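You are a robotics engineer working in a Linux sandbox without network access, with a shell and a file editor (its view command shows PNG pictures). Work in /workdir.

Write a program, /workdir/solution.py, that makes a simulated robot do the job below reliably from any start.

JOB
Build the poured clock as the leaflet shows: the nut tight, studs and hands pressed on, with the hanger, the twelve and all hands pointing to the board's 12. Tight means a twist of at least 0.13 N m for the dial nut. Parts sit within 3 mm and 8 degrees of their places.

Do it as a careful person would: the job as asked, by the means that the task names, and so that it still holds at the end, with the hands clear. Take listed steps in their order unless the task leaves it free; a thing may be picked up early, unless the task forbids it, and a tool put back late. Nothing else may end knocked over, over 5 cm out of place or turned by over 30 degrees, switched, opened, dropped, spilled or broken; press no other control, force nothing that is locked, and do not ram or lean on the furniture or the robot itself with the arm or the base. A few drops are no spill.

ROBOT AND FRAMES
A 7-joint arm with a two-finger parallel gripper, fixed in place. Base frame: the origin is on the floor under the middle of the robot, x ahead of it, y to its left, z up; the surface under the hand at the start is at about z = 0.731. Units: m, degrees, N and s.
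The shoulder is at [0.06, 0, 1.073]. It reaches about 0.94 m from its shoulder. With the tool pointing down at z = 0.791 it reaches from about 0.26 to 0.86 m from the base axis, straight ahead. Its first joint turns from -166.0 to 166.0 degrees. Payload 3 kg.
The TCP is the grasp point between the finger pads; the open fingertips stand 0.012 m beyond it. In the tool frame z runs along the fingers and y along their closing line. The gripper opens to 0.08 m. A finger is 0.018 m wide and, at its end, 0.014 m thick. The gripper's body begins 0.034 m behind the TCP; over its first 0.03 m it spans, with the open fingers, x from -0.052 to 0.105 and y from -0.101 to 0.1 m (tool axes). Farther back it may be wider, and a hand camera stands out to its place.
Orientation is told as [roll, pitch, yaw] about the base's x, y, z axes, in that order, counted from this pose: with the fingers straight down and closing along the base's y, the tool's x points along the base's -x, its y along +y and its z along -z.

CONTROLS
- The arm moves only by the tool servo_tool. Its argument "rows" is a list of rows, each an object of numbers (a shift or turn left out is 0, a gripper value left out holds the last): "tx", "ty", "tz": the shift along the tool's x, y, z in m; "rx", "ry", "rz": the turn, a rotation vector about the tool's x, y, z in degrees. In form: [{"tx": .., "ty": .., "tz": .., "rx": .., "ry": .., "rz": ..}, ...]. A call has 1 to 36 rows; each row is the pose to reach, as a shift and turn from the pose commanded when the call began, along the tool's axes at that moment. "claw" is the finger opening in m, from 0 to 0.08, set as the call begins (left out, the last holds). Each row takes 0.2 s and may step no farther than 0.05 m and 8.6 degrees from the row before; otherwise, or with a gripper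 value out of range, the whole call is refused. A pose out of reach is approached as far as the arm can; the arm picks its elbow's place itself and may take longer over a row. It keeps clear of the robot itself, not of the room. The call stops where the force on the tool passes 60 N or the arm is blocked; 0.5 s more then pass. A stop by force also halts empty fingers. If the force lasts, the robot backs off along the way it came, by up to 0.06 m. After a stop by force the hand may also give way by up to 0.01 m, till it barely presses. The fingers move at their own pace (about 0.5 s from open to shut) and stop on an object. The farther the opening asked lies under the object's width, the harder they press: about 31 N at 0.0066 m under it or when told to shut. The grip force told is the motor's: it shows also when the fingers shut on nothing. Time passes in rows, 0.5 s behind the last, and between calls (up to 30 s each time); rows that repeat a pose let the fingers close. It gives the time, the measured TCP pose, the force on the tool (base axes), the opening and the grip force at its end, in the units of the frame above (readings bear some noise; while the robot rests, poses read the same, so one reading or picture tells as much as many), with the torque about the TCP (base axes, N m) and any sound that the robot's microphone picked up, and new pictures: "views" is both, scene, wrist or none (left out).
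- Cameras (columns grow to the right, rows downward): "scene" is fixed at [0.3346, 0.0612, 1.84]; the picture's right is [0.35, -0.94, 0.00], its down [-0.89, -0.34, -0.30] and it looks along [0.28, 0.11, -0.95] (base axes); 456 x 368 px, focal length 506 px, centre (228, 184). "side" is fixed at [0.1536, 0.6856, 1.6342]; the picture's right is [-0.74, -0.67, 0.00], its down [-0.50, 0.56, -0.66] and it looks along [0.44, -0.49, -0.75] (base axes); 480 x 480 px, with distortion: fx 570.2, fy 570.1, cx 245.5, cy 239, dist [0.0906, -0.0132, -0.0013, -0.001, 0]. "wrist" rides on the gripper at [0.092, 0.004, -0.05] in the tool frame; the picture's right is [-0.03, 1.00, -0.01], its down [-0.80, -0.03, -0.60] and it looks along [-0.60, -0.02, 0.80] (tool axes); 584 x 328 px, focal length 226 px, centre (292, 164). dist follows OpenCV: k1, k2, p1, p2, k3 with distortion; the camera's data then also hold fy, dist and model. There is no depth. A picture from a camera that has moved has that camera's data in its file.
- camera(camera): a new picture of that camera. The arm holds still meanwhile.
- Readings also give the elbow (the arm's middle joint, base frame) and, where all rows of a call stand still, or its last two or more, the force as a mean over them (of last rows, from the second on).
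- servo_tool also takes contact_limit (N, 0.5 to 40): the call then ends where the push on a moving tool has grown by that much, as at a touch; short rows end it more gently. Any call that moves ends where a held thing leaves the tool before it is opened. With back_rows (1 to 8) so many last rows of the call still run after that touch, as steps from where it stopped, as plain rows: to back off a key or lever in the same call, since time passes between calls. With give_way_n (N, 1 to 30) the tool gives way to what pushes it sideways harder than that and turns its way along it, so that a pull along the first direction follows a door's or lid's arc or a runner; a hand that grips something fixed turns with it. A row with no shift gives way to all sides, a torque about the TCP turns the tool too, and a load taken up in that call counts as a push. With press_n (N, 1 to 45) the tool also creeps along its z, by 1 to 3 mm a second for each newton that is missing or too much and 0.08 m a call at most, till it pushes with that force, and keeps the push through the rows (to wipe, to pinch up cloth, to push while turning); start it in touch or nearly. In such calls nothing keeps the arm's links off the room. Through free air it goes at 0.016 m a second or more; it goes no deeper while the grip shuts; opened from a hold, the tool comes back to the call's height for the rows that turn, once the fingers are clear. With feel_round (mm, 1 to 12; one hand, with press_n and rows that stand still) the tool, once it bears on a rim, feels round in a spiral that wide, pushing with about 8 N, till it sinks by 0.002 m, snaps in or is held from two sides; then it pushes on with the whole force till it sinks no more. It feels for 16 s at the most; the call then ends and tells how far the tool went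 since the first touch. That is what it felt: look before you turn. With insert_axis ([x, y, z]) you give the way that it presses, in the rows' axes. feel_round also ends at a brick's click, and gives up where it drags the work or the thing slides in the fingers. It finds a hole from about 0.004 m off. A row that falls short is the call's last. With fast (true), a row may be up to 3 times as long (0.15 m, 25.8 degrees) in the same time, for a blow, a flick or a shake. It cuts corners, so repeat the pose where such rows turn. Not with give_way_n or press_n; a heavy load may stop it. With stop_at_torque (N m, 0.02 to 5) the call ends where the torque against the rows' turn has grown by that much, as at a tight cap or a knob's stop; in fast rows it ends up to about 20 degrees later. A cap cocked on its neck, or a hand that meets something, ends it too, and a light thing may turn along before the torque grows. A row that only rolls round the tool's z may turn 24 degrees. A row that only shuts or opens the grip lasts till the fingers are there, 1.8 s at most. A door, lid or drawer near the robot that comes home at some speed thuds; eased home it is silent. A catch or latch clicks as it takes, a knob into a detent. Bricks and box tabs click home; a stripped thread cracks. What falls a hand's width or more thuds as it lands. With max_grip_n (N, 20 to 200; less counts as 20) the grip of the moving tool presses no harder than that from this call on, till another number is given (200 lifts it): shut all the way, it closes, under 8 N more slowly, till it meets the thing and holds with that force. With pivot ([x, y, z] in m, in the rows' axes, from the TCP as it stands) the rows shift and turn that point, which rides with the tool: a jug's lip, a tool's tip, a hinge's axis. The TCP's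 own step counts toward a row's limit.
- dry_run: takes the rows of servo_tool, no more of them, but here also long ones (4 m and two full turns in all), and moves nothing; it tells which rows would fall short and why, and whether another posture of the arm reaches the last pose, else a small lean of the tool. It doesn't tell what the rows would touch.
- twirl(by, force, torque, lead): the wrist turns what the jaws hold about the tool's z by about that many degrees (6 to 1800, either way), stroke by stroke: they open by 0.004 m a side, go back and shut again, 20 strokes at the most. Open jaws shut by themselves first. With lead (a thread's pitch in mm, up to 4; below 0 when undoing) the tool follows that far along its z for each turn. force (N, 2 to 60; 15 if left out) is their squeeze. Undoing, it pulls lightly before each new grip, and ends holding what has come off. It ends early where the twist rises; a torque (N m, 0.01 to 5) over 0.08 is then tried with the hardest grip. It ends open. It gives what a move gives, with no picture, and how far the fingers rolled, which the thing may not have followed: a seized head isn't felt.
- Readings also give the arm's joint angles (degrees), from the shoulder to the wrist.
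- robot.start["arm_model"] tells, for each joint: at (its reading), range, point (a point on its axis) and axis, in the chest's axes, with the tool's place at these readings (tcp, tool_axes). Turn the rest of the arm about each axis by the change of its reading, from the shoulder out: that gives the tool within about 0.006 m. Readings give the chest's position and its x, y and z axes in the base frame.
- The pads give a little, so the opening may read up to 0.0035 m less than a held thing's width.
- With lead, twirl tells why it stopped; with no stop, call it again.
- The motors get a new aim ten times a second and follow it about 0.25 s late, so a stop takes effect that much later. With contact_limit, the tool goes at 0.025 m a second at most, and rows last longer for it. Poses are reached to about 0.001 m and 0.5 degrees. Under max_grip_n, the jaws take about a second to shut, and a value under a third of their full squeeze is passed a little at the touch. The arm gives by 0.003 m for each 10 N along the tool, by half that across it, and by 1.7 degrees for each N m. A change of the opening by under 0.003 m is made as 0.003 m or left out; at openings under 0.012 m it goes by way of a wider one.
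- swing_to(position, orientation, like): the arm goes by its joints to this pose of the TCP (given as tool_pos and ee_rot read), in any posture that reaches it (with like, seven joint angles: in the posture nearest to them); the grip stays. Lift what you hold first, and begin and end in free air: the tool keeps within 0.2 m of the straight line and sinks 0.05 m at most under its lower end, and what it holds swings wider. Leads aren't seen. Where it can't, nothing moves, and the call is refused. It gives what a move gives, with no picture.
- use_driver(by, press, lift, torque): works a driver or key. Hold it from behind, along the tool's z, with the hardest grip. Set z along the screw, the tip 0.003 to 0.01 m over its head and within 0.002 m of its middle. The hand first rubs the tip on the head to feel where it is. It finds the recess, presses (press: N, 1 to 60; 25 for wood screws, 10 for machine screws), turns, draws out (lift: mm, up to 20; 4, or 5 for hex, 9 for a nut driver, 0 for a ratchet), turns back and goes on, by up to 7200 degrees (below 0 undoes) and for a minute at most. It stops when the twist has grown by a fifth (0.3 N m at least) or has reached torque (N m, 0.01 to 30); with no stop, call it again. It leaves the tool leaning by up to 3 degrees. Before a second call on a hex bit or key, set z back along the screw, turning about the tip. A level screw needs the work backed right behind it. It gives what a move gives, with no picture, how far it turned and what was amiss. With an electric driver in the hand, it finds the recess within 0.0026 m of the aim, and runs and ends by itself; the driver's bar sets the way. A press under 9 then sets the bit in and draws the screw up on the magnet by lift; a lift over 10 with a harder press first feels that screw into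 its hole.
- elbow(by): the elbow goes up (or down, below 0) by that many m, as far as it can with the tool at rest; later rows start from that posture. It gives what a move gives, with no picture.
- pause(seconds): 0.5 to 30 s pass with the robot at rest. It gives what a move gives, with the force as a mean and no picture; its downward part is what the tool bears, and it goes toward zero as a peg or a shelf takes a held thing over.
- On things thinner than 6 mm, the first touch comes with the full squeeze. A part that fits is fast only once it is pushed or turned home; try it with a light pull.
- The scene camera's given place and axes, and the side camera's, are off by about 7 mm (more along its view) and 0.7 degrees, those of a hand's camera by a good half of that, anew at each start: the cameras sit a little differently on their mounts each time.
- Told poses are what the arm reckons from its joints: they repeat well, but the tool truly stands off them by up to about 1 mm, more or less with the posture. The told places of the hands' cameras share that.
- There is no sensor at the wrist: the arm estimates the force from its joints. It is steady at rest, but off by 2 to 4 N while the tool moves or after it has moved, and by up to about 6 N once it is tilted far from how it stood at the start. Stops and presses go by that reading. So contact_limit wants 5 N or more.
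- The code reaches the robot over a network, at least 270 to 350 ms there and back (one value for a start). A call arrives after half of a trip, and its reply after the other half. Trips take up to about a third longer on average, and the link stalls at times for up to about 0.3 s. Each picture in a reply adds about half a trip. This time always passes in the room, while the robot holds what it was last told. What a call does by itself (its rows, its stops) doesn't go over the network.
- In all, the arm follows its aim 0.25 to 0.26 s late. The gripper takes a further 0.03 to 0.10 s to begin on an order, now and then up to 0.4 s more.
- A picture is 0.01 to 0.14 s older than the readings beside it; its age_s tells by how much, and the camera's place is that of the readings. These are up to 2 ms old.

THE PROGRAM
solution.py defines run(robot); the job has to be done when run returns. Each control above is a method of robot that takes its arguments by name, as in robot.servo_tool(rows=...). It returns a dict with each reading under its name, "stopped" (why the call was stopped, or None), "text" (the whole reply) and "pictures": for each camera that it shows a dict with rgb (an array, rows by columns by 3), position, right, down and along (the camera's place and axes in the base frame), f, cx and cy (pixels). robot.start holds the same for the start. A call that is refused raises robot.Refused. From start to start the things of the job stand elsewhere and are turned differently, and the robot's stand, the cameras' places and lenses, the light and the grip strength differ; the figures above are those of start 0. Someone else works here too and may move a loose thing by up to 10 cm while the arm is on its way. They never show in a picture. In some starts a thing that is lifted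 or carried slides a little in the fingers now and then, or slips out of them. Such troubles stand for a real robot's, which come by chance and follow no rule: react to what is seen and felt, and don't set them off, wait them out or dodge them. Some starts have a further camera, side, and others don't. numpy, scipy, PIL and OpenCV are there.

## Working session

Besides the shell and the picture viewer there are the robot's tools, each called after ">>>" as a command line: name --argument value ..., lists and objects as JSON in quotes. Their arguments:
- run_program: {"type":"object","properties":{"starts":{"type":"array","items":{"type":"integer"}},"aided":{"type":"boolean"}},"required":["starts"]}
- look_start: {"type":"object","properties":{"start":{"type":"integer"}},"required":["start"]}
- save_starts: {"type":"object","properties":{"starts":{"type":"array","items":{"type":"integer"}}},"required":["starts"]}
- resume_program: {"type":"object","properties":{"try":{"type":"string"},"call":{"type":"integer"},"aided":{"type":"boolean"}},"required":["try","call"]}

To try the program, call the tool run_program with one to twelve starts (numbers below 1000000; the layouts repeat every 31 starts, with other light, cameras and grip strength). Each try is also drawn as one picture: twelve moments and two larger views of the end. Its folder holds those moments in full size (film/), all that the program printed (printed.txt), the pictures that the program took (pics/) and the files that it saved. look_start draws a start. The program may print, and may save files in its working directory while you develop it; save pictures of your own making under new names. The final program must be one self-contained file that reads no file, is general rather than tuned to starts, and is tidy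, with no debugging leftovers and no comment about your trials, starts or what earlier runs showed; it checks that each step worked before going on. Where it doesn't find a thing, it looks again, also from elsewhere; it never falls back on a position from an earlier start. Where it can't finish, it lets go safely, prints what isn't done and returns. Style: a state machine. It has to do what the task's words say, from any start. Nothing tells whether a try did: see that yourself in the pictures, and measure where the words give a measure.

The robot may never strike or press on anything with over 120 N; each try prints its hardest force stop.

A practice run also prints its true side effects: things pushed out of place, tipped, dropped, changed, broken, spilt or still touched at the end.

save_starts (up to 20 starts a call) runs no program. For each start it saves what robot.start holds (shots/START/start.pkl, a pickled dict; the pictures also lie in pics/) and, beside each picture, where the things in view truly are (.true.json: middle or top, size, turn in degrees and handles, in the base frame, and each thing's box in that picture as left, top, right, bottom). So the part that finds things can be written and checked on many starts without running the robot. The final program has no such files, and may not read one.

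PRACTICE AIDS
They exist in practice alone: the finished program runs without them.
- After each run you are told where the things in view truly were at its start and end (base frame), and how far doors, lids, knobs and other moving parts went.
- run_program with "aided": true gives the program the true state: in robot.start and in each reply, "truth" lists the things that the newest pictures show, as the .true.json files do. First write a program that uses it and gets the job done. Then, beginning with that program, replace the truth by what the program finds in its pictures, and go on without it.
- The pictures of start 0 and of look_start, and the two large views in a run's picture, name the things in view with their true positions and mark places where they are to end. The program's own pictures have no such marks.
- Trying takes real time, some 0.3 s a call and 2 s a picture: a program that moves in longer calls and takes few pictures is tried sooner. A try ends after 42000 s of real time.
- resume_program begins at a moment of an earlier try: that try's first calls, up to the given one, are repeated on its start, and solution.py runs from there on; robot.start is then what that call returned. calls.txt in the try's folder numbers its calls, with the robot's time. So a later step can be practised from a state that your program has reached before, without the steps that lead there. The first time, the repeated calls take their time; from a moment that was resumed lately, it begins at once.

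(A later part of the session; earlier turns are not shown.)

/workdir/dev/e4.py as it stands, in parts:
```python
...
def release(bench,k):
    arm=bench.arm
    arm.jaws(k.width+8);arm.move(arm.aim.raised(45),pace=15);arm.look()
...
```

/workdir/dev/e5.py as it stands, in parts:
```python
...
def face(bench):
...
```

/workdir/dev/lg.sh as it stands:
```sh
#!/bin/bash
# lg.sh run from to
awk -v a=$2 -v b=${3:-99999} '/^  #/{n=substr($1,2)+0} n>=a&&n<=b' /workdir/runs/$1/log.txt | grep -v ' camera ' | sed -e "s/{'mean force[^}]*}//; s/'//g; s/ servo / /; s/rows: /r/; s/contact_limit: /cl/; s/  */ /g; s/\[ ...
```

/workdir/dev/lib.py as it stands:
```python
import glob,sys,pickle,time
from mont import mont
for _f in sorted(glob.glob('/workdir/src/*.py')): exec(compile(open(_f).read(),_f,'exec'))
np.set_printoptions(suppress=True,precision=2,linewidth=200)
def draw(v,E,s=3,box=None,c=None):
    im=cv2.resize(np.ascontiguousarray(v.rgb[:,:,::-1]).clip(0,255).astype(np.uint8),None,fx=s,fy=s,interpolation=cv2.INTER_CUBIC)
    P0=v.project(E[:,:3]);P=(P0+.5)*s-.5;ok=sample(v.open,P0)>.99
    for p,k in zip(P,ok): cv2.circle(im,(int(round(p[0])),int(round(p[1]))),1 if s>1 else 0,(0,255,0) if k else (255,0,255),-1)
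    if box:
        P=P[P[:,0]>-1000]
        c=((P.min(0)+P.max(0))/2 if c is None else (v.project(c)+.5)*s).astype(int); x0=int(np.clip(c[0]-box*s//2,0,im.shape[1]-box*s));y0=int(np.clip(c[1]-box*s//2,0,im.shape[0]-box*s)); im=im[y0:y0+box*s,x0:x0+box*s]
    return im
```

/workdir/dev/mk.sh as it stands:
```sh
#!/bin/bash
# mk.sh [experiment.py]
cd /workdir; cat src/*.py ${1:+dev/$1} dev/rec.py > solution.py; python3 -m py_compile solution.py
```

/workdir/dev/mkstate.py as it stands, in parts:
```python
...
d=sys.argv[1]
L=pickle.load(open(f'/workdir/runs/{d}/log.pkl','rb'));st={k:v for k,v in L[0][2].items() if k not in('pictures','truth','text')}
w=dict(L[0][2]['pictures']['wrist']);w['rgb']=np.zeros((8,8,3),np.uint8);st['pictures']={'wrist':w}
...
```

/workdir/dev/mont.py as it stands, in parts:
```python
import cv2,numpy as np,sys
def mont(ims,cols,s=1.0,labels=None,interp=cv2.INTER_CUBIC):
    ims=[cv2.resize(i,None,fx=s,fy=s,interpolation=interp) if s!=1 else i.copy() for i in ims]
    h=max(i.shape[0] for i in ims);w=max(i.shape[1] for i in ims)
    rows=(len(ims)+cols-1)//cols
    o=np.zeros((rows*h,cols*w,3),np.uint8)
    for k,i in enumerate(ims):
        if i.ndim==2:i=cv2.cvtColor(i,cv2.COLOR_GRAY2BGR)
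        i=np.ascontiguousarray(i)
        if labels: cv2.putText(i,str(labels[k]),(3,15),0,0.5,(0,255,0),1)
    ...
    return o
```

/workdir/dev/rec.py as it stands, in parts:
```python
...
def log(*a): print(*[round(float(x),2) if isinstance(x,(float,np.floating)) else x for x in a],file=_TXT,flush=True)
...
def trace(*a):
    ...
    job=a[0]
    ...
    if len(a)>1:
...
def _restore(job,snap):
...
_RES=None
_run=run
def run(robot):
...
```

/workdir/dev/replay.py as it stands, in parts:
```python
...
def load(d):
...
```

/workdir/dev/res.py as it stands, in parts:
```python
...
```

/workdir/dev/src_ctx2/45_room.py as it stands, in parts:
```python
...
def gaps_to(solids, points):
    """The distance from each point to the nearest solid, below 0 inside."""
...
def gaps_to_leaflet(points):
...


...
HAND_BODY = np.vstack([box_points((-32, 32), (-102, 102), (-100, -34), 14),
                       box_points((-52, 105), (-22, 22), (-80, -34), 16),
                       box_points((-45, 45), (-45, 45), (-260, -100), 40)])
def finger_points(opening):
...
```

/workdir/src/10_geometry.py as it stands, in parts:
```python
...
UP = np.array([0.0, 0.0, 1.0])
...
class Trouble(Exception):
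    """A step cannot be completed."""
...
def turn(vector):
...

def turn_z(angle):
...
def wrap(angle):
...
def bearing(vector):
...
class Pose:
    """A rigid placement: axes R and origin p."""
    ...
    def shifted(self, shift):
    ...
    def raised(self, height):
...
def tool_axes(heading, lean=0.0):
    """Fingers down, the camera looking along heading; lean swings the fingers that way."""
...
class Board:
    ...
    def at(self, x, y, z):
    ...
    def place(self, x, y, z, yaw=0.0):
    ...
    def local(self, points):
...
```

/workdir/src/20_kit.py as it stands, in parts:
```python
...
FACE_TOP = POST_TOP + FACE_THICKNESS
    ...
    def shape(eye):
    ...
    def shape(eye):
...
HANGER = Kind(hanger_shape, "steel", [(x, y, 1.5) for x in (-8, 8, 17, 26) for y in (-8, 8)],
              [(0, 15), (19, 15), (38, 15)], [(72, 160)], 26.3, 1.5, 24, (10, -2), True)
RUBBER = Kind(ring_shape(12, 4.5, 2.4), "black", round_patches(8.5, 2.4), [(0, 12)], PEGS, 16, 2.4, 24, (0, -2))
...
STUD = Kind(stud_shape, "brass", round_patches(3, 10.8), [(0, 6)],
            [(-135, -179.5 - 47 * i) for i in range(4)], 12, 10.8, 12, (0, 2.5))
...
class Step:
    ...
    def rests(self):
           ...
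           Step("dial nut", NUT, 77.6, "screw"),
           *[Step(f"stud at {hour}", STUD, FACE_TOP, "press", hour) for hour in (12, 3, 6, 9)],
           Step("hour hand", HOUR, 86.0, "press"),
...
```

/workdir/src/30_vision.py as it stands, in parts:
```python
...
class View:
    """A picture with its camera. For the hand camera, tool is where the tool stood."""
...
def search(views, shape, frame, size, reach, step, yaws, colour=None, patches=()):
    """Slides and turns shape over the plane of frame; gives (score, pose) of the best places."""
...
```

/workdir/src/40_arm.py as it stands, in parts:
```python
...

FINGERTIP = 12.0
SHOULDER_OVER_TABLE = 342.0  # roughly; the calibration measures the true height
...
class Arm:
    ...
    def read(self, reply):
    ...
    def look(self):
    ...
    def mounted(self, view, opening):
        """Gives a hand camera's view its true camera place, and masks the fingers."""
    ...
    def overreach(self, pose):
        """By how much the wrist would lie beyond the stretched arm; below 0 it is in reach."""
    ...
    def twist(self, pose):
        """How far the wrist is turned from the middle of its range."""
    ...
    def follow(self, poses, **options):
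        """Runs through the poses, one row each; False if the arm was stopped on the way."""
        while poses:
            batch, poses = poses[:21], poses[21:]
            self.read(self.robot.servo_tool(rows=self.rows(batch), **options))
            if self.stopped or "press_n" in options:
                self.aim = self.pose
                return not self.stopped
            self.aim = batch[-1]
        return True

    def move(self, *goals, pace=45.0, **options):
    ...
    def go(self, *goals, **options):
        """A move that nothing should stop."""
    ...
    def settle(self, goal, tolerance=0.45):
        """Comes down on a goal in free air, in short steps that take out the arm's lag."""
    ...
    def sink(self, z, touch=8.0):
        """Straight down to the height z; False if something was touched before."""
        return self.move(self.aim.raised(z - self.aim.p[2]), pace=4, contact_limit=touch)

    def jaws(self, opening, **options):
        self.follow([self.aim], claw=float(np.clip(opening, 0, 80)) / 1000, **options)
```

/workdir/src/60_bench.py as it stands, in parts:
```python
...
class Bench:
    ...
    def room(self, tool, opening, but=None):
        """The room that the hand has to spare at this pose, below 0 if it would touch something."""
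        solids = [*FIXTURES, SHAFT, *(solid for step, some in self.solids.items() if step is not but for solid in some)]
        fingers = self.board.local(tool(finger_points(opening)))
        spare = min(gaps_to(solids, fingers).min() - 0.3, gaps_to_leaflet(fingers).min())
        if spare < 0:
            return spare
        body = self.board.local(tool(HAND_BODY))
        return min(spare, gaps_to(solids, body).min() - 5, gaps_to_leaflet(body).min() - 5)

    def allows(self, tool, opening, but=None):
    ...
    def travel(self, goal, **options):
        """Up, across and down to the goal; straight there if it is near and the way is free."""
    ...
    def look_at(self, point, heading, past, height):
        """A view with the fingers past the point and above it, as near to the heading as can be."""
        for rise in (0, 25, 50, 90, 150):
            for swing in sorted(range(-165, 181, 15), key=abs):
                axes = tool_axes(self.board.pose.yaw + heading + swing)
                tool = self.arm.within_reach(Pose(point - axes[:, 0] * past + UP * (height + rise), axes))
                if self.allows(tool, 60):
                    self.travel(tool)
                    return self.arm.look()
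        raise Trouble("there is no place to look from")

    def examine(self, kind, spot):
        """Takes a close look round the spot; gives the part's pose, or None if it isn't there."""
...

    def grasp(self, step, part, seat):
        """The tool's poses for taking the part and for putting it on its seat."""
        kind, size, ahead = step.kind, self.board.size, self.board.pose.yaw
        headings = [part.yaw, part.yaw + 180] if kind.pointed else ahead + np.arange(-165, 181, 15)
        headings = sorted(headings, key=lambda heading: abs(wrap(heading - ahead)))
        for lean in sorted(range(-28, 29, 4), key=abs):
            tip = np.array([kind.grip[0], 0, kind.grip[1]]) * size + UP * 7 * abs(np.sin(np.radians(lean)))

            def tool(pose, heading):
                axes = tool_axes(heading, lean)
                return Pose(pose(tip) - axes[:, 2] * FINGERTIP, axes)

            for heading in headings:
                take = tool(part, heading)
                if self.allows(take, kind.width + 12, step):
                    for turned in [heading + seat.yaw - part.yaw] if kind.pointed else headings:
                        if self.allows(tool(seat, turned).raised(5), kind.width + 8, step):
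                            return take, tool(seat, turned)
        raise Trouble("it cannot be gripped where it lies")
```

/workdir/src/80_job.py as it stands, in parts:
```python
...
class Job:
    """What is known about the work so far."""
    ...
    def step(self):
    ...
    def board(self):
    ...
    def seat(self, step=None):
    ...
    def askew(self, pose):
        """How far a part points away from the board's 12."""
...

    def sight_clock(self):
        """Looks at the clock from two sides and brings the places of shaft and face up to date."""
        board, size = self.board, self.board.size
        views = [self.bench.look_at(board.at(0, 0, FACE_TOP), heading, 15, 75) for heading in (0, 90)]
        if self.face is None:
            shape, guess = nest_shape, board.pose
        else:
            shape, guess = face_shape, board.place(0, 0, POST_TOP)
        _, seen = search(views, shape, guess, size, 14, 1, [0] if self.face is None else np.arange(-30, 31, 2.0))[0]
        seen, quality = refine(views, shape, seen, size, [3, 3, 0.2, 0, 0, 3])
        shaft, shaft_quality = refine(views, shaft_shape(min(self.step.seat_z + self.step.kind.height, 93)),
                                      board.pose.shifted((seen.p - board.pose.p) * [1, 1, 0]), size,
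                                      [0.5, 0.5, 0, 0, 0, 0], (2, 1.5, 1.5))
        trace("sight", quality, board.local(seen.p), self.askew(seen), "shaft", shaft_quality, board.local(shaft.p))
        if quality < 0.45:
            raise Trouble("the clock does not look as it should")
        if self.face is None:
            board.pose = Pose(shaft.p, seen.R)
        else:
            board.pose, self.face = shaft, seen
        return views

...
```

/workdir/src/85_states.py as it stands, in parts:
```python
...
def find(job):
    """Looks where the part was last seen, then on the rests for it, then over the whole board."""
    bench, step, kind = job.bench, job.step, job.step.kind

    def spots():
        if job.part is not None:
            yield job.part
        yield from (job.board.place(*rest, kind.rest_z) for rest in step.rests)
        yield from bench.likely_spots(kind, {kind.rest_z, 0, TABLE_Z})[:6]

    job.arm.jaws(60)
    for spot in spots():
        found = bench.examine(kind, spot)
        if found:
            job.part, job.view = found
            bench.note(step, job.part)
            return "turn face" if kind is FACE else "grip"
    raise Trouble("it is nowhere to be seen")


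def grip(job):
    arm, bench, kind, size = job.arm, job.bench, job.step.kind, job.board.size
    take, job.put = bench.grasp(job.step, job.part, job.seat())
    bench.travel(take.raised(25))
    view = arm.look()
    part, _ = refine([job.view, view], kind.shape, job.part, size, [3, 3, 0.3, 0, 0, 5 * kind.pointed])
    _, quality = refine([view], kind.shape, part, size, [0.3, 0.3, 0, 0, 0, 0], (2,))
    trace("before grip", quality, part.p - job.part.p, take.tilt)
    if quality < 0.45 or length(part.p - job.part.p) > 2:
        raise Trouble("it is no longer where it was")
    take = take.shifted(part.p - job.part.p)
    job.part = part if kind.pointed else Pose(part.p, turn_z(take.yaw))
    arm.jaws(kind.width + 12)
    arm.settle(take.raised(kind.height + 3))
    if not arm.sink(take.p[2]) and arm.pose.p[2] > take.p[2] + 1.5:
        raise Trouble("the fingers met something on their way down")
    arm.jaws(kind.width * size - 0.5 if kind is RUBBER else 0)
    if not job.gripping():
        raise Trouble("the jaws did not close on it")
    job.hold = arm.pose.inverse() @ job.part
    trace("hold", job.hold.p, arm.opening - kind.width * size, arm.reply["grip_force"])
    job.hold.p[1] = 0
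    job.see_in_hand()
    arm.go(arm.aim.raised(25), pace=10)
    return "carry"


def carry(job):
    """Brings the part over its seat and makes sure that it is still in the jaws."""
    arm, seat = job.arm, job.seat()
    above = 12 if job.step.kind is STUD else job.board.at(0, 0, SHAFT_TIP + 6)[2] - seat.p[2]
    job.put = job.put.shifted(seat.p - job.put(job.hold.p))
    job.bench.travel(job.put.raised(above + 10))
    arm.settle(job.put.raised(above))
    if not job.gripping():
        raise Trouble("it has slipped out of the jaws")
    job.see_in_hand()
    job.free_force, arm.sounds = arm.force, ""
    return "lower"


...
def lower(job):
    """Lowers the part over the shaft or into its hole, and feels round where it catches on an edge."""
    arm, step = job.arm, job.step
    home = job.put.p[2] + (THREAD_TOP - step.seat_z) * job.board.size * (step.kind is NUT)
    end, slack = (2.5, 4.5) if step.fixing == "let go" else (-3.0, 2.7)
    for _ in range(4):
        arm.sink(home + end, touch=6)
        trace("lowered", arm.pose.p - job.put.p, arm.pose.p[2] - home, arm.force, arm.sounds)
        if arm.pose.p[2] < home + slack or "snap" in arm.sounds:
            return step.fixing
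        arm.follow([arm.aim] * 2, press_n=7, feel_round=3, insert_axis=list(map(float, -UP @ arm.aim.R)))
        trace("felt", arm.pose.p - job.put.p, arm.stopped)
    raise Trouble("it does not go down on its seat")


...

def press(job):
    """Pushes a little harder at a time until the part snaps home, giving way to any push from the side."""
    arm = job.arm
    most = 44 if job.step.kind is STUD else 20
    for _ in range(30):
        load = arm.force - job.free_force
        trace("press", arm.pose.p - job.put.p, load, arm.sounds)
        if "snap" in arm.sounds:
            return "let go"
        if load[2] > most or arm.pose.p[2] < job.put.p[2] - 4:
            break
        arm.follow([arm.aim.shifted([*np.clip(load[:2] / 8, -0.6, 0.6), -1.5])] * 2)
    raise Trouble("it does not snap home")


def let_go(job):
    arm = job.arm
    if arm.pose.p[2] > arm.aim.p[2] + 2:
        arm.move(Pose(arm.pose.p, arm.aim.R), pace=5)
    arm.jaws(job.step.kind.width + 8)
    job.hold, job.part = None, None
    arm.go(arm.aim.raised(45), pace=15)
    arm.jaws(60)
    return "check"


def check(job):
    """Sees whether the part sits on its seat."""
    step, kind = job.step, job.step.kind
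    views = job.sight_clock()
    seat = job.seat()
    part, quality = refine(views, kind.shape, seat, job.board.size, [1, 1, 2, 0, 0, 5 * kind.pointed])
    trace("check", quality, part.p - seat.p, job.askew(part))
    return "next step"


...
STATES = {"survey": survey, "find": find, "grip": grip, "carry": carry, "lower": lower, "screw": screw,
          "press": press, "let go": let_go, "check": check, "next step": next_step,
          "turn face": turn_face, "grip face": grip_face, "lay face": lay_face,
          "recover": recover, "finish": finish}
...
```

```bash
cd /workdir && awk '/dial nut : screw/{f=1} /dial nut : let go/{f=0} f' runs/022_start0/log.txt | grep -E 'stroke|T dial nut|T poured|heard' | sed -e 's/  */ /g; s/T dial //; s/T poured clock //; s/tilt 0 //' | tr '\n' ';' | sed 's/\(stroke[^;]*\);/\1\n/g' | cut -c1-330; dev/lg.sh 022_start0 44 47; dev/lg.sh 022_start0 172 186 | grep '#'
```

```text
 face [-0.4 0.4 72.9] yaw -0 z [70.8 76. ]; nut [-0.4 0.4 87.6] yaw -168 z [84.5 90.8]; nut [-0.4 0.4 86.6] yaw -88 z [83.4 89.7]; stroke 280 0 0.13 [ 0.9 -0.7 3.2]
 nut [ 0.2 1.3 86.6] yaw -87 z [83.4 89.7]; nut [-0.4 0.4 86.6] yaw -7 z [82.4 89.7]; stroke 560 0 0.05 [ 1.5 -0.4 0. ]
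 nut [-0.4 0.4 85.5] yaw -7 z [82.4 88.7]; nut [ 0.2 1.3 85.5] yaw -7 z [82.4 89.7]; nut [-0.4 0.4 85.5] yaw 73 z [82.4 88.7]; stroke 840 0 -0.06 [ 2.2 -1.4 1.6]
 nut [-0.4 0.4 84.5] yaw 153 z [81.3 87.6]; stroke 1120 0 -0.01 [1.9 0.3 0.7]
 nut [ 0.2 1.3 83.4] yaw -127 z [80.2 86.6]; stroke 1400 0 0.03 [ 0.5 -0.5 -0.6]
 nut [ 1.1 0.8 83.4] yaw -127 z [80.2 86.6]; nut [ 0.2 1.3 83.4] yaw -127 z [80.2 86.6]; nut [ 0.2 1.3 83.4] yaw -47 z [79.2 86.6]; stroke 1680 0 0.07 [ 0.5 -0.8 0.5]
 nut [ 0.2 1.3 82.4] yaw -47 z [79.2 85.5]; nut [ 0.2 1.3 82.4] yaw 33 z [79.2 85.5]; stroke 1960 0 0.15 [1.3 0.9 0.3]
 nut [ 0.6 -0.1 82.4] yaw 32 z [79.2 85.5]; nut [ 0.2 1.3 82.4] yaw 32 z [79.2 85.5]; nut [ 0.2 1.3 81.3] yaw 112 z [78.1 84.5]; stroke 2240 0 0.16 [ 2.6 -1.8 0.3]
 nut [-0.4 0.4 81.3] yaw 112 z [78.1 84.5]; nut [-0.4 0.4 81.3] yaw 77 z [78.1 84.5]; stroke 2275 1 0.03 [ 1.3 0.8 -0.7]
 nut [-0.4 0.4 81.3] yaw 76 z [78.1 84.5]; nut [-0.4 0.4 81.3] yaw -64 z [78.1 84.5]; stroke 2415 0 -0.08 [ 0.5 0.5 -0.6]
 nut [-0.4 0.4 81.3] yaw 157 z [78.1 84.5]; stroke 2555 0 0.03 [0. 0.7 0.3]
 nut [-0.4 0.4 81.3] yaw 17 z [78.1 84.5]; stroke 2695 0 0.05 [ 1.1 0.8 -0.5]
 nut [-0.4 0.4 81.3] yaw -123 z [78.1 84.5]; stroke 2836 0 0.09 [-0.3 1.6 -1.4]
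 nut [-0.4 0.4 81.3] yaw 97 z [78.1 84.5]; stroke 2976 0 -0.04 [ 1. 0.7 -0.2]
 face [-0.4 0.4 72.9] yaw 1 z [70.8 76. ]; nut [-0.4 0.4 81.3] yaw -43 z [78.1 84.5]; stroke 3116 0 0.01 [ 2.3 0.6 -0.1]
 face [ 0.2 1.3 72.9] yaw 2 z [70.8 76. ]; nut [-0.4 0.4 81.3] yaw -124 z [78.1 84.5]; stroke 3223 1 0.0 [ 1.3 1.3 -1.4]
 face [ 0.2 1.3 72.9] yaw 1 z [70.8 76. ]; nut [-0.4 0.4 81.3] yaw -125 z [78.1 84.5]; face [ 0.2 1.3 72.9] yaw 2 z [70.8 76. ]; nut [-0.4 0.4 81.3] yaw -159 z [78.1 84.5]; stroke 3281 2 -0.09 [1.4 1.2 0.5]
 nut [-0.4 0.4 81.3] yaw -160 z [78.1 84.5]; nut [-0.4 0.4 81.3] yaw -163 z [78.1 84.5]; stroke 3290 3 0.06 [ 1.4 1.2 -0.3]
 #44 73s {r1} [-19.7 160.2 34.2] [-0.1 -0.1 15. ] F [0.3, 0.7, 0.6] o 35.7 0.2 
 #45 74s {r1} [-19.9 160.2 31.9] [-0.1 -0.1 15. ] F [-0.1, 0.1, 0.5] o 35.7 0.1 
 #46 76s {r2, cl8.0} [-19.6 160.1 26.7] [-0.1 -0.1 15. ] F [0.6, 0.8, 1.1] o 35.7 0.0 
 #47 77s {r1, claw: 0.0223} [-19.7 160.1 26.6] [-0.1 -0.1 15. ] F [0.5, 0.8, 1.2] o 22.4 0.0 
 hold [0.5 0. 10.1] -0.37 0.0
 #172 336s {r21} [-0.1 0.2 92.5] [0. -0.1 -185.4] F [0.9, 0.9, 0.2] o 27.9 0.0 
 #173 338s {r1, claw: 0.0} [0. 0.4 92.6] [0. -0.1 -185.4] F [1.1, 0.8, 0.5] o 15.6 31.0 
 #174 341s {r14, stop_at_torque: 0.25} [0.2 0.5 91.9] [0.1 -0.1 -105.7] F [1.3, 0.9, 0.3] o 15.6 31.1 
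 #175 343s {r1, claw: 0.028} [-0.2 1. 91.3] [0.1 -0.1 -105.5] F [0.9, 1.1, 1.3] o 27.9 0.2 
 #176 348s {r21} [0.2 0.3 91.1] [0. 0.2 38.2] F [1.1, -0.4, -0.7] o 27.9 0.0 
 #177 353s {r21} [-0.2 0.7 92.2] [0.2 0. -185.7] F [1.7, 1.1, -0.1] o 27.9 0.0 
 #178 354s {r1, claw: 0.0} [-0.2 0.8 91.9] [0.2 0. -185.8] F [1.8, 1.0, 0.0] o 15.6 30.7 
 #179 359s {r14, stop_at_torque: 0.25} [-0.4 0.4 91.3] [0.2 -0.2 -105.7] F [2.6, -1.8, 0.3] o 15.6 30.8 
 #180 360s {r1, claw: 0.028} [-0.2 0.8 91.1] [0.1 0.3 -105.7] F [0.9, 1.4, -0.8] o 27.9 0.2 
 #181 365s {r21} [0.3 0.3 91.7] [-0.2 0.2 38.2] F [0.5, -0.3, 0.3] o 27.9 0.1 
 #182 370s {r21} [-0.3 1. 91.4] [0.2 -0.1 -185.6] F [0.4, 0.8, -0.9] o 27.9 0.0 
 #183 371s {r1, claw: 0.0} [-0.3 0.7 91.4] [0.2 -0.1 -185.7] F [0.7, 0.2, -0.6] o 15.6 31.1 
 #184 373s {r7, stop_at_torque: 0.25} [-0.2 0.7 91.3] [0. -0.1 139.2] F [1.3, 0.8, -0.7] o 15.6 30.8 stopped in row 3: the torque grew by the amount asked; the commanded 
 #185 374s {r1, claw: 0.028} [-0.2 0.6 91.3] [0. -0.1 139.2] F [0.9, 1.4, -0.7] o 28.6 0.1 
 #186 376s {r7} [-0.3 -0.4 90.9] [0.1 -0.1 -185.8] F [1.5, -0.5, -0.1] o 28.6 0.0 
```

```bash
cd /workdir && grep -h 'claw: 0.02[0-3]\|claw.: 0.02[0-3]' runs/0{07,08,09,10,11,12,13,14,15,16}_start*/log.txt | sed 's/.*claw/claw/; s/\[.*\] o/o/' | head -14; cat > dev/x1.py <<'E'
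def exp(job):
    arm=job.arm;k=RUBBER;s=job.board.size
    job.part,job.view=job.bench.examine(k,job.board.place(*k.rests[0],k.rest_z))
    take,_=job.bench.grasp(job.step,job.part,job.seat())
    job.bench.travel(take.raised(25));arm.jaws(36);arm.settle(take.raised(5));arm.sink(take.p[2])
    for d in (1,0,-.3,-.6,-.9,-1.2,-1.5,-1.8,-2.2):
        arm.jaws(24*s+4.5);arm.jaws(24*s+d);g=[arm.reply['grip_force']];o=[arm.opening]
        for n in range(3): arm.follow([arm.aim]);g.append(arm.reply['grip_force']);o.append(arm.opening)
        arm.go(arm.aim.raised(3));g.append(arm.reply['grip_force']);arm.look();arm.go(arm.aim.raised(-3))
        trace('G',d,np.array(o)-24*s,g,len(_LOG))
STATES['exp']=exp
E
EXP=x1.py python3 dev/res.py 022_start0 39 exp
```

```text
claw': 0.0209, 'max_grip_n': 20} o 18.7 1.4  {'mean force': [0.37, 0.03, 2.65]}
claw': 0.0209} o 19.4 1.3  {'mean force': [0.77, -0.09, 2.5]}
claw': 0.0235} o 23.4 0.1  {'mean force': [-0.49, -0.63, 0.98]}
claw': 0.023} o 22.7 1.7  {'mean force': [-0.48, -0.62, 0.98]}
claw': 0.0225} o 22.7 0.0  {'mean force': [-0.47, -0.62, 0.97]}
claw': 0.0225} o 22.7 1.6  {'mean force': [0.22, -0.87, 1.87]}
resume [39, 'exp']
```

>>> resume_program --try "022_start0" --call 39 --aided true

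```text
start 0: the program ran to its end; ended at 155 s after 80 calls; force stops 0; side effects: clock rubber is still touched; picture: runs/023_start0/film.png
truly, at the start (base frame, m): clock hanger middle [0.712, 0.405, 0.764], turned -60.0 degrees; rubber washer middle [0.623, 0.353, 0.763], turned -60.0 degrees; poured clock face middle [0.87, 0.022, 0.801], turned -56.0 degrees; brass washer middle [0.593, 0.401, 0.762], turned -64.0 degrees; dial nut middle [0.56, 0.317, 0.761], turned 118.0 degrees; hour stud middle [0.691, 0.019, 0.76], turned -50.0 degrees; hour stud middle [0.713, -0.019, 0.76], turned -127.0 degrees; hour stud middle [0.735, -0.058, 0.76], turned 94.0 degrees; hour stud middle [0.758, -0.096, 0.76], turned 160.0 degrees; hour hand middle [0.493, 0.41, 0.762], turned 126.0 degrees; minute hand middle [0.614, 0.482, 0.762], turned -59.0 degrees; second hand middle [0.524, 0.504, 0.764], turned -60.0 degrees
truly, at the end (base frame, m): clock hanger middle [0.732, 0.24, 0.802], turned -59.0 degrees; rubber washer middle [0.623, 0.352, 0.763], turned -56.0 degrees; poured clock face middle [0.87, 0.022, 0.801], turned -56.0 degrees; brass washer middle [0.593, 0.401, 0.762], turned -64.0 degrees; dial nut middle [0.56, 0.317, 0.761], turned 118.0 degrees; hour stud middle [0.691, 0.019, 0.76], turned -50.0 degrees; hour stud middle [0.713, -0.019, 0.76], turned -127.0 degrees; hour stud middle [0.735, -0.058, 0.76], turned 94.0 degrees; hour stud middle [0.758, -0.096, 0.76], turned 160.0 degrees; hour hand middle [0.493, 0.41, 0.762], turned 126.0 degrees; minute hand middle [0.614, 0.482, 0.762], turned -59.0 degrees; second hand middle [0.524, 0.504, 0.764], turned -60.0 degrees; clock movement middle [0.715, 0.231, 0.819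], turned -60.0 degrees; clock work board middle [0.699, 0.221, 0.772], turned -60.0 degrees; clock leaflet middle [0.924, 0.352, 0.864], turned -60.0 degrees
```

```bash
cd /workdir && grep -E '^  G|T rubber|TROUBLE' runs/023_start0/log.txt | sed 's/  */ /g'; cd dev; cat > show.py <<'E'
import sys,pickle,cv2,numpy as np
from mont import mont
# show.py run calls|a-b ... [crop=x0,y0,x1,y1] [s=2] [cols=4]
a=sys.argv[1:];o=dict(x.split('=') for x in a if '=' in x);a=[x for x in a if '=' not in x]
ims=[];lab=[]
for x in a:
    if 'start' in x: L,S,off=pickle.load(open(f'/workdir/runs/{x}/log.pkl','rb'));continue
    r=x.split('-')
    for i in range(max(int(r[0]),off),min(int(r[-1])+1,len(L)+off)):
      for c,p in L[i-off][2]['pictures'].items():
        im=cv2.imdecode(p['rgb'],1)[:,:,::-1]
        if 'crop' in o: x0,y0,x1,y1=map(int,o['crop'].split(','));im=im[y0:y1,x0:x1]
        ims.append(im);lab.append(str(i))
cv2.imwrite('/workdir/v/a.png',mont(ims,int(o.get('cols',4)),float(o.get('s',1)),lab))
E
python3 show.py 023_start0 45-200 crop=235,200,355,320 s=2 cols=5
```

```text
 T rubber washer [-19.8 159.6 18.1] yaw -0 tilt 0 z [17. 19.1]
 G 1 [0.7 0.7 0.7 0.7] [0.1, 0.0, 0.0, 0.1, 0.0] 17
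 T rubber washer [-19.4 158.2 18.1] yaw 1 tilt 0 z [17. 19.1]
 T rubber washer [-20.3 158.7 18.1] yaw 1 tilt 0 z [16. 19.1]
 T rubber washer [-19.4 158.2 21.2] yaw -0 tilt 28 z [13.9 28.6]
 G 0 [-0.4 -0.4 -0.4 -0.4] [0.1, 0.1, 0.0, 0.1, 0.1] 25
 T rubber washer [-20.3 158.7 18.1] yaw 2 tilt 0 z [16. 19.1]
 T rubber washer [-19.9 157.3 21.2] yaw 2 tilt 29 z [13.9 28.6]
 G -0.3 [-0.4 -0.4 -0.4 -0.4] [0.1, 0.0, 0.1, 0.1, 0.0] 33
 T rubber washer [-20.3 158.7 18.1] yaw 3 tilt 0 z [16. 19.1]
 G -0.6 [-0.4 -0.4 -0.4 -0.4] [0.0, 0.1, 0.0, 0.1, 0.0] 41
 T rubber washer [-20.3 158.7 20.2] yaw 3 tilt 0 z [19.1 22.3]
 T rubber washer [-20.3 158.7 19.1] yaw 3 tilt 0 z [17. 21.2]
 G -0.9 [-0.4 -0.4 -0.4 -0.4] [2.0, 2.0, 1.5, 1.8, 2.4] 49
 T rubber washer [-20.3 158.7 18.1] yaw 3 tilt 0 z [16. 19.1]
 T rubber washer [-20.3 158.7 19.1] yaw 5 tilt 2 z [17. 22.3]
 T rubber washer [-20.3 158.7 19.1] yaw 5 tilt 1 z [17. 21.2]
 T rubber washer [-20.3 158.7 22.3] yaw 5 tilt 1 z [20.2 25.5]
 T rubber washer [-20.3 158.7 19.1] yaw 5 tilt 1 z [17. 21.2]
 G -1.2 [-1. -0.7 -0.7 -0.7] [2.3, 1.4, 0.8, 0.7, 0.5] 57
 T rubber washer [-20.3 158.7 18.1] yaw 5 tilt 0 z [17. 19.1]
 T rubber washer [-20.3 158.7 19.1] yaw 5 tilt 1 z [17. 22.3]
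 T rubber washer [-20.3 158.7 22.3] yaw 5 tilt 1 z [19.1 25.5]
 T rubber washer [-20.3 158.7 19.1] yaw 5 tilt 1 z [16. 22.3]
 G -1.5 [-0.4 -0.4 -0.4 -1.4] [3.6, 4.1, 4.2, 1.3, 1.3] 65
 T rubber washer [-20.3 158.7 18.1] yaw 5 tilt 0 z [17. 19.1]
 T rubber washer [-20.3 158.7 20.2] yaw 4 tilt 1 z [16. 23.3]
 T rubber washer [-20.3 158.7 23.3] yaw 4 tilt 1 z [20.2 26.5]
 T rubber washer [-20.3 158.7 20.2] yaw 4 tilt 1 z [16. 23.3]
 G -1.8 [-0.7 -0.7 -2.1 -2.1] [6.7, 6.0, 1.2, 1.1, 1.0] 73
 T rubber washer [-20.3 158.7 18.1] yaw 4 tilt 0 z [16. 19.1]
 T rubber washer [-20.3 158.7 21.2] yaw 4 tilt 0 z [20.2 22.3]
 T rubber washer [-20.3 158.7 18.1] yaw 4 tilt 0 z [17. 19.1]
 G -2.2 [-0.7 -0.7 -0.7 -0.7] [5.6, 5.3, 5.6, 4.8, 5.0] 81
```

View /workdir/v/a.png

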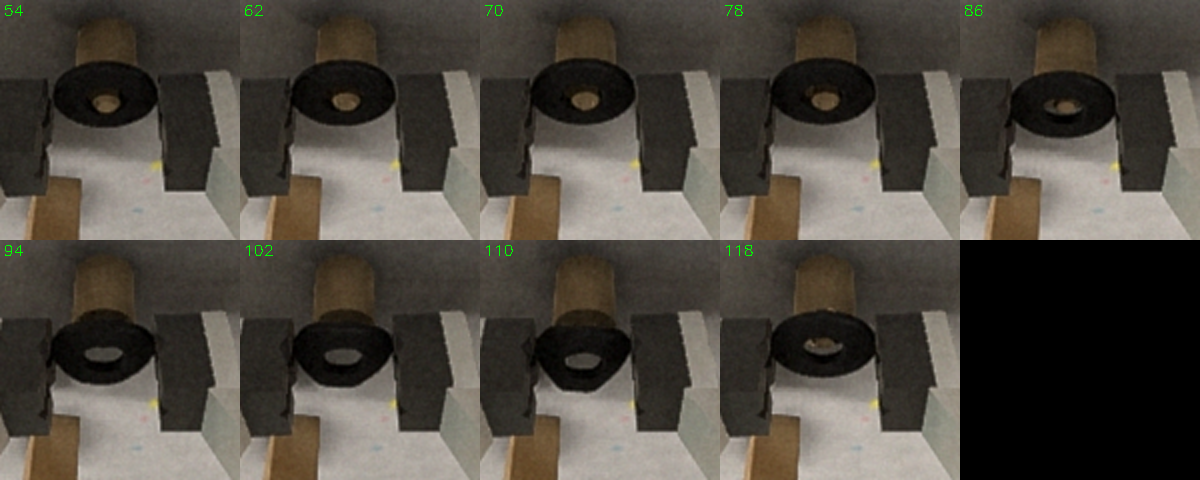

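```bash
cd /workdir/dev && mv replay.py replay_old.py && cat > replay.py <<'E'
from lib import *
import os
_d=os.getcwd();os.chdir('/tmp');_t=open('/workdir/dev/rec.py').read();import lib
exec(_t[:_t.index('_run=run')],vars(lib));os.chdir(_d)
lib.log=lambda *a:print(*[round(float(x),2) if isinstance(x,(float,np.floating)) else x for x in a])
np.set_printoptions(suppress=True,precision=2,linewidth=200)
def _fat(o): return {**o,'pictures':{c:{**p,'rgb':cv2.imdecode(p['rgb'],1)} for c,p in o['pictures'].items()}}
class Run:
    class Refused(Exception): pass
    def __init__(s,d):
        s.L,s.S,s.off=pickle.load(open(f'/workdir/runs/{d}/log.pkl','rb'));s.start=_fat(s.L[0][2]);s.i=1
    def job(s,call,state=None):
        snap=[x for x in s.S if x[0]<=call and state in(None,x[1])][-1];j=Job(s);lib._restore(j,snap);s.i=snap[0]+1-s.off;s.j=j;return j
    def view(s,call):
        i=call-s.off;op=[o['opening'] for _,_,o in s.L[:i+1] if 'opening' in o][-1]*1000
        return s.j.arm.mounted(View(_fat(s.L[i][2])['pictures']['wrist']),op)
    def pics(s,a,b): return [i for i in range(a+1,min(b+1,len(s.L)+s.off)) if 'wrist' in s.L[i-s.off][2]['pictures']]
    def _next(s,n):
        while s.L[s.i][0]!=n: s.i+=1
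        s.i+=1;return _fat(s.L[s.i-1][2])
    def camera(s,**k): return s._next('camera')
    def servo_tool(s,**k): return s._next('servo_tool')
E
cat > t9.py <<'E'
from replay import *
for d in ('022_start0','022_start6'):
    r=Run(d);j=r.job(14,'grip');b=j.bench;k=HANGER;print(d,b.board.local(j.part.p),j.askew(j.part),b.board.local(j.arm.shoulder))
    for lean in (0,4,8,12,16,20,24,28):
        out=[]
        for h in (0,180):
            tip=np.array([k.grip[0],0,k.grip[1]])*b.board.size+UP*7*abs(np.sin(np.radians(lean)))
            axes=tool_axes(j.part.yaw+h,lean*(1 if h==0 else -1));t=Pose(j.part(tip)-axes[:,2]*12,axes);t2=t.shifted(j.seat().p-j.part.p).raised(5)
            out+=[j.arm.overreach(t),j.arm.twist(t),b.room(t,36,j.step),gaps_to_leaflet(b.board.local(t(HAND_BODY))).min(),b.room(t2,32,j.step)]
        print(lean,np.round(out,1))
E
OMP_NUM_THREADS=1 python3 t9.py
```

```text
022_start0 [ 69.7  159.92  26.3 ] -0.029272159539090126 [-719.53  135.74  344.75]
0 [-43.2  46.8  -2.6  66.5   3.  -43.2 133.2  -2.6  18.1   3. ]
4 [-57.3  46.8  -3.6  71.6   2.8 -57.3 133.2  -3.6  25.3   2.8]
8 [-70.7  46.8  -4.9  76.9   2.7 -70.7 133.2  -4.9  32.8   2.7]
12 [-83.2  46.8  -6.4  82.2   2.5 -83.2 133.2  -6.4  40.7   2.5]
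16 [-94.7  46.8  -5.8  87.5   2.4 -94.7 133.2  -5.8  48.7   2.4]
20 [-105.1   46.8   -5.3   92.9    2.2 -105.1  133.2   -5.3   57.     2.2]
24 [-114.3   46.8   -6.6   98.2    2.1 -114.3  133.2   -6.6   65.4    2.1]
28 [-122.3   46.8   -8.   103.5    2.  -122.3  133.2   -8.    73.9    2. ]
022_start6 [ 70.09 160.29  26.29] -0.3392035749410809 [-783.73  156.95  340.93]
0 [ 35.9  45.6  -3.6  66.5   2.9  35.9 134.4  -3.6  19.2   2.9]
4 [ 21.7  45.6  -4.7  71.6   2.7  21.7 134.4  -4.7  26.3   2.7]
8 [  8.2  45.6  -5.9  76.7   2.6   8.2 134.4  -5.9  33.6   2.6]
12 [ -4.4  45.6  -7.3  81.9   2.4  -4.4 134.4  -7.3  41.3   2.4]
16 [-16.1  45.6  -5.3  87.1   2.3 -16.1 134.4  -5.3  49.2   2.3]
20 [-26.7  45.6  -5.   92.3   2.1 -26.7 134.4  -5.   57.2   2.1]
24 [-36.2  45.6  -7.1  97.6   2.  -36.2 134.4  -7.1  65.4   2. ]
28 [-44.5  45.6  -7.7 102.7   1.9 -44.5 134.4  -7.7  73.8   1.9]
```

```bash
cd /workdir && cat > dev/ed.py <<'E'
def sub(name,a,b):
    import glob
    path=glob.glob(f'/workdir/src/{name}*.py')[0]
    t=open(path).read(); assert t.count(a)==1,(path,a,t.count(a)); open(path,'w').write(t.replace(a,b))
def redef(name,head,new):
    """replaces the def/class that starts with head (with its indent)"""
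    import glob,re
    path=glob.glob(f'/workdir/src/{name}*.py')[0];t=open(path).read();assert t.count('\n'+head)==1,(head,t.count('\n'+head))
    a=t.index('\n'+head)+1;ind=len(head)-len(head.lstrip())
    m=re.search(r'\n+ {0,%d}[^ \n]'%ind,t[a:]);b=a+m.start() if m else len(t)-1
    open(path,'w').write(t[:a]+new.strip('\n')+t[b:])
E
cd dev; python3 - <<'E'
from ed import *
redef('60','    def grasp(','''
    def grasp(self, step, part, seat):
        """The tool's poses for taking the part and for putting it on its seat, as upright as can be."""
        kind, size, ahead = step.kind, self.board.size, self.board.pose.yaw
        headings = [part.yaw, part.yaw + 180] if kind.pointed else ahead + np.arange(-165, 181, 15)
        headings = sorted(headings, key=lambda heading: abs(wrap(heading - ahead)))
        slants = [(lean, roll) for lean in range(-32, 33, 4) for roll in (0, 3, -3, 6, -6)]
        for lean, roll in sorted(slants, key=lambda slant: abs(slant[0]) + 2 * abs(slant[1])):
            tip = np.array([kind.grip[0], 0, kind.grip[1]]) * size + UP * 7 * abs(np.sin(np.radians(lean)))

            def tool(pose, heading):
                axes = tool_axes(heading, lean) @ turn([roll, 0, 0])
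                return Pose(pose(tip) - axes[:, 2] * FINGERTIP, axes)

            for heading in headings:
                take = tool(part, heading)
                if self.allows(take, kind.width + 12, step):
                    for turned in [heading + seat.yaw - part.yaw] if kind.pointed else headings:
                        if self.allows(tool(seat, turned).raised(7), kind.width + 8, step):
                            return take, tool(seat, turned)
        raise Trouble("it cannot be gripped where it lies")

    def straddle(self, step, head):
        """The open hand with one fingertip on a stud's head and the other just over the far side of the face."""
        inward = bearing(self.board.pose.p - head)
        slope = np.degrees(np.arcsin((head[2] - self.board.at(0, 0, FACE_TOP)[2] - 1.5) / (80 + FINGER_THICKNESS)))
        for swing in (25, -25, 35, -35):
            across = turn_z(inward + swing) @ turn([0, slope, 0])
            tools = [Pose(head + across @ [42, 0, FINGERTIP], across @ tool_axes(side)) for side in (90, -90)]
            for tool in sorted(tools, key=self.arm.twist):
                if self.allows(tool.raised(2), 80, step):
                    return tool
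        raise Trouble("there is no room to press it")
''')
sub('60','gaps_to(solids, body).min() - 5,','gaps_to(solids, body).min() - 3,')
sub('40','FINGERTIP = 12.0','FINGERTIP, FINGER_THICKNESS = 12.0, 14.0')
sub('40','''    def jaws(''','''    def push_home(self, most):
        """Pushes down a little harder at a time, giving way sideways, until a snap is heard."""
        unloaded, start = self.force, self.pose.p[2]
        for _ in range(int(most)):
            load = self.force - unloaded
            trace("p", self.pose.p[2] - start, load)
            if "snap" in self.sounds or load[2] > most or self.pose.p[2] < start - 6:
                break
            self.follow([self.aim.shifted([*np.clip(load[:2] / 8, -0.6, 0.6), -1.5])] * 2)
        self.move(Pose(self.pose.p, self.aim.R), pace=8)
        return "snap" in self.sounds

    def jaws(''')
sub('40','pace=4, contact_limit=touch','pace=3, contact_limit=touch')
sub('20','FACE_TOP, "press", hour','FACE_TOP, "press stud", hour')
for z in ('86.0','92.8','100.0'): sub('20',z+', "press"',z+', "press hand"')
sub('85','''    arm.jaws(kind.width * size - 0.5 if kind is RUBBER else 0)
''','''    if kind is RUBBER:
        arm.pinch(kind.width * size)
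    else:
        arm.jaws(0)
''')
open('/workdir/src/40_arm.py','a').write('''    def pinch(self, width):
        """Closes on a soft thing only until the motor feels it, so that it keeps its shape."""
        for squeeze in np.arange(0.6, 2.3, 0.3):
            self.jaws(width + 4.5)
            self.jaws(width - squeeze)
            if self.reply["grip_force"] > 1.0:
                return
        raise Trouble("the jaws do not feel it")
''')
sub('85','job.free_force, arm.sounds = arm.force, ""','arm.sounds = ""')
sub('85','''    end, slack = (2.5, 4.5) if step.fixing == "let go" else (-3.0, 2.7)
''','''    if step.fixing == "let go":
        home += job.seat().p[2] + 0.7 - job.put(finger_points(arm.opening))[:, 2].min()
''')
sub('85','arm.sink(home + end, touch=6)','arm.sink(home - 0.5 * (step.fixing != "let go"), touch=6)')
sub('85','home + slack or','home + 2.5 or')
redef('85','def press(','''
def press_stud(job):
    """The studs stand outside the posts, so one finger presses while the other keeps the face from tipping."""
    arm = job.arm
    job.release(20)
    arm.jaws(80)
    tool = job.bench.straddle(job.step, job.seat()(UP * (STUD.height + 1) * job.board.size))
    job.bench.travel(tool.raised(12))
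    arm.settle(tool.raised(2))
    snapped = arm.push_home(48)
    arm.go(tool.raised(45))
    if not snapped:
        raise Trouble("it does not snap home")
    return "check"


def press_hand(job):
    if not job.arm.push_home(20):
        raise Trouble("it does not snap home")
    return "let go"
''')
redef('85','def let_go(','''
def let_go(job):
    job.release(45)
    return "check"
''')
sub('85','"press": press,','"press stud": press_stud, "press hand": press_hand,')
sub('80','''    def sight_clock(''','''    def release(self, rise):
        self.arm.jaws(self.step.kind.width + 8)
        self.hold, self.part = None, None
        self.arm.go(self.arm.aim.raised(rise), pace=15)

    def sight_clock(''')
sub('60','self.travel(tool)\n','self.travel(tool, claw=0.06)\n')
sub('85','    job.arm.jaws(60)\n','')
sub('85','''    trace("check", quality,''','''    score, _ = search(views, kind.shape, part, job.board.size, 0.7, 0.7, [0], kind.colour, kind.patches)[0]
    trace("check", score, quality,''')
E
tail -14 ../src/40_arm.py | head -6; ./mk.sh
```

```text
            self.follow([self.aim.shifted([*np.clip(load[:2] / 8, -0.6, 0.6), -1.5])] * 2)
        self.move(Pose(self.pose.p, self.aim.R), pace=8)
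        return "snap" in self.sounds

    def jaws(self, opening, **options):
        self.follow([self.aim], claw=float(np.clip(opening, 0, 80)) / 1000, **options)
```

>>> run_program --starts '[0,6]' --aided true

```text
start 0: the program ran to its end; ended at 507 s after 265 calls; force stops 0; side effects: none; picture: runs/024_start0/film.png
truly, at the start (base frame, m): clock hanger middle [0.712, 0.405, 0.764], turned -60.0 degrees; rubber washer middle [0.623, 0.353, 0.763], turned -60.0 degrees; poured clock face middle [0.87, 0.022, 0.801], turned -56.0 degrees; brass washer middle [0.593, 0.401, 0.762], turned -64.0 degrees; dial nut middle [0.56, 0.317, 0.761], turned 118.0 degrees; hour stud middle [0.691, 0.019, 0.76], turned -50.0 degrees; hour stud middle [0.713, -0.019, 0.76], turned -127.0 degrees; hour stud middle [0.735, -0.058, 0.76], turned 94.0 degrees; hour stud middle [0.758, -0.096, 0.76], turned 160.0 degrees; hour hand middle [0.493, 0.41, 0.762], turned 126.0 degrees; minute hand middle [0.614, 0.482, 0.762], turned -59.0 degrees; second hand middle [0.524, 0.504, 0.764], turned -60.0 degrees
truly, at the end (base frame, m): clock hanger middle [0.732, 0.241, 0.802], turned -61.0 degrees; rubber washer middle [0.715, 0.231, 0.811], turned -83.0 degrees; poured clock face middle [0.715, 0.231, 0.815], turned -69.0 degrees; brass washer middle [0.715, 0.231, 0.819], turned -76.0 degrees; dial nut middle [0.716, 0.231, 0.823], turned -132.0 degrees; hour stud middle [0.778, 0.256, 0.822], turned -50.0 degrees; hour stud middle [0.713, -0.019, 0.76], turned -127.0 degrees; hour stud middle [0.735, -0.058, 0.76], turned 94.0 degrees; hour stud middle [0.758, -0.096, 0.76], turned 160.0 degrees; hour hand middle [0.493, 0.41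, 0.762], turned 126.0 degrees; minute hand middle [0.614, 0.482, 0.762], turned -59.0 degrees; second hand middle [0.524, 0.504, 0.764], turned -60.0 degrees; clock movement middle [0.716, 0.231, 0.819], turned -59.0 degrees; clock work board middle [0.699, 0.222, 0.772], turned -60.0 degrees; clock leaflet middle [0.924, 0.352, 0.864], turned -60.0 degrees
hanger: done
rubber washer: done
face: done
brass washer: done
dial nut: done
stud at 12, press stud: it does not snap home
Not done: stud at 12, stud at 3, stud at 6, stud at 9, hour hand, minute hand, second hand

start 6: the program ran to its end; ended at 392 s after 187 calls; force stops 0; side effects: none; picture: runs/024_start6/film.png
truly, at the start (base frame, m): clock hanger middle [0.712, 0.541, 0.761], turned -51.0 degrees; rubber washer middle [0.63, 0.473, 0.759], turned -51.0 degrees; poured clock face middle [0.929, 0.178, 0.799], turned -61.0 degrees; brass washer middle [0.593, 0.517, 0.759], turned -54.0 degrees; dial nut middle [0.573, 0.427, 0.757], turned -55.0 degrees; hour stud middle [0.754, 0.148, 0.757], turned 65.0 degrees; hour stud middle [0.783, 0.112, 0.757], turned -122.0 degrees; hour stud middle [0.812, 0.077, 0.757], turned -119.0 degrees; hour stud middle [0.841, 0.042, 0.757], turned -9.0 degrees; hour hand middle [0.491, 0.508, 0.759], turned 115.0 degrees; minute hand middle [0.599, 0.599, 0.759], turned -37.0 degrees; second hand middle [0.496, 0.615, 0.761], turned -32.0 degrees; clock movement middle [0.744, 0.366, 0.817], turned -51.0 degrees
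truly, at the end (base frame, m): clock hanger middle [0.757, 0.379, 0.803], turned -47.0 degrees; rubber washer middle [0.743, 0.366, 0.812], turned -57.0 degrees; poured clock face middle [0.744, 0.364, 0.817], turned -38.0 degrees; brass washer middle [0.742, 0.359, 0.821], turned -80.0 degrees; dial nut middle [0.743, 0.368, 0.825], turned 47.0 degrees; hour stud middle [0.754, 0.147, 0.757], turned 65.0 degrees; hour stud middle [0.783, 0.112, 0.757], turned -122.0 degrees; hour stud middle [0.812, 0.076, 0.757], turned -119.0 degrees; hour stud middle [0.841, 0.041, 0.757], turned -9.0 degrees; hour hand middle [0.491, 0.507, 0.759], turned 115.0 degrees; minute hand middle [0.6, 0.599, 0.759], turned -37.0 degrees; second hand middle [0.497, 0.615, 0.761], turned -32.0 degrees; clock movement middle [0.743, 0.367, 0.82], turned -50.0 degrees; clock work board middle [0.73, 0.353, 0.769], turned -51.0 degrees; clock leaflet middle [0.931, 0.52, 0.86], turned -51.0 degrees
hanger: done
rubber washer: done
face: done
brass washer: done
dial nut, check: the clock does not look as it should
Not done: dial nut, stud at 12, stud at 3, stud at 6, stud at 9, hour hand, minute hand, second hand
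```

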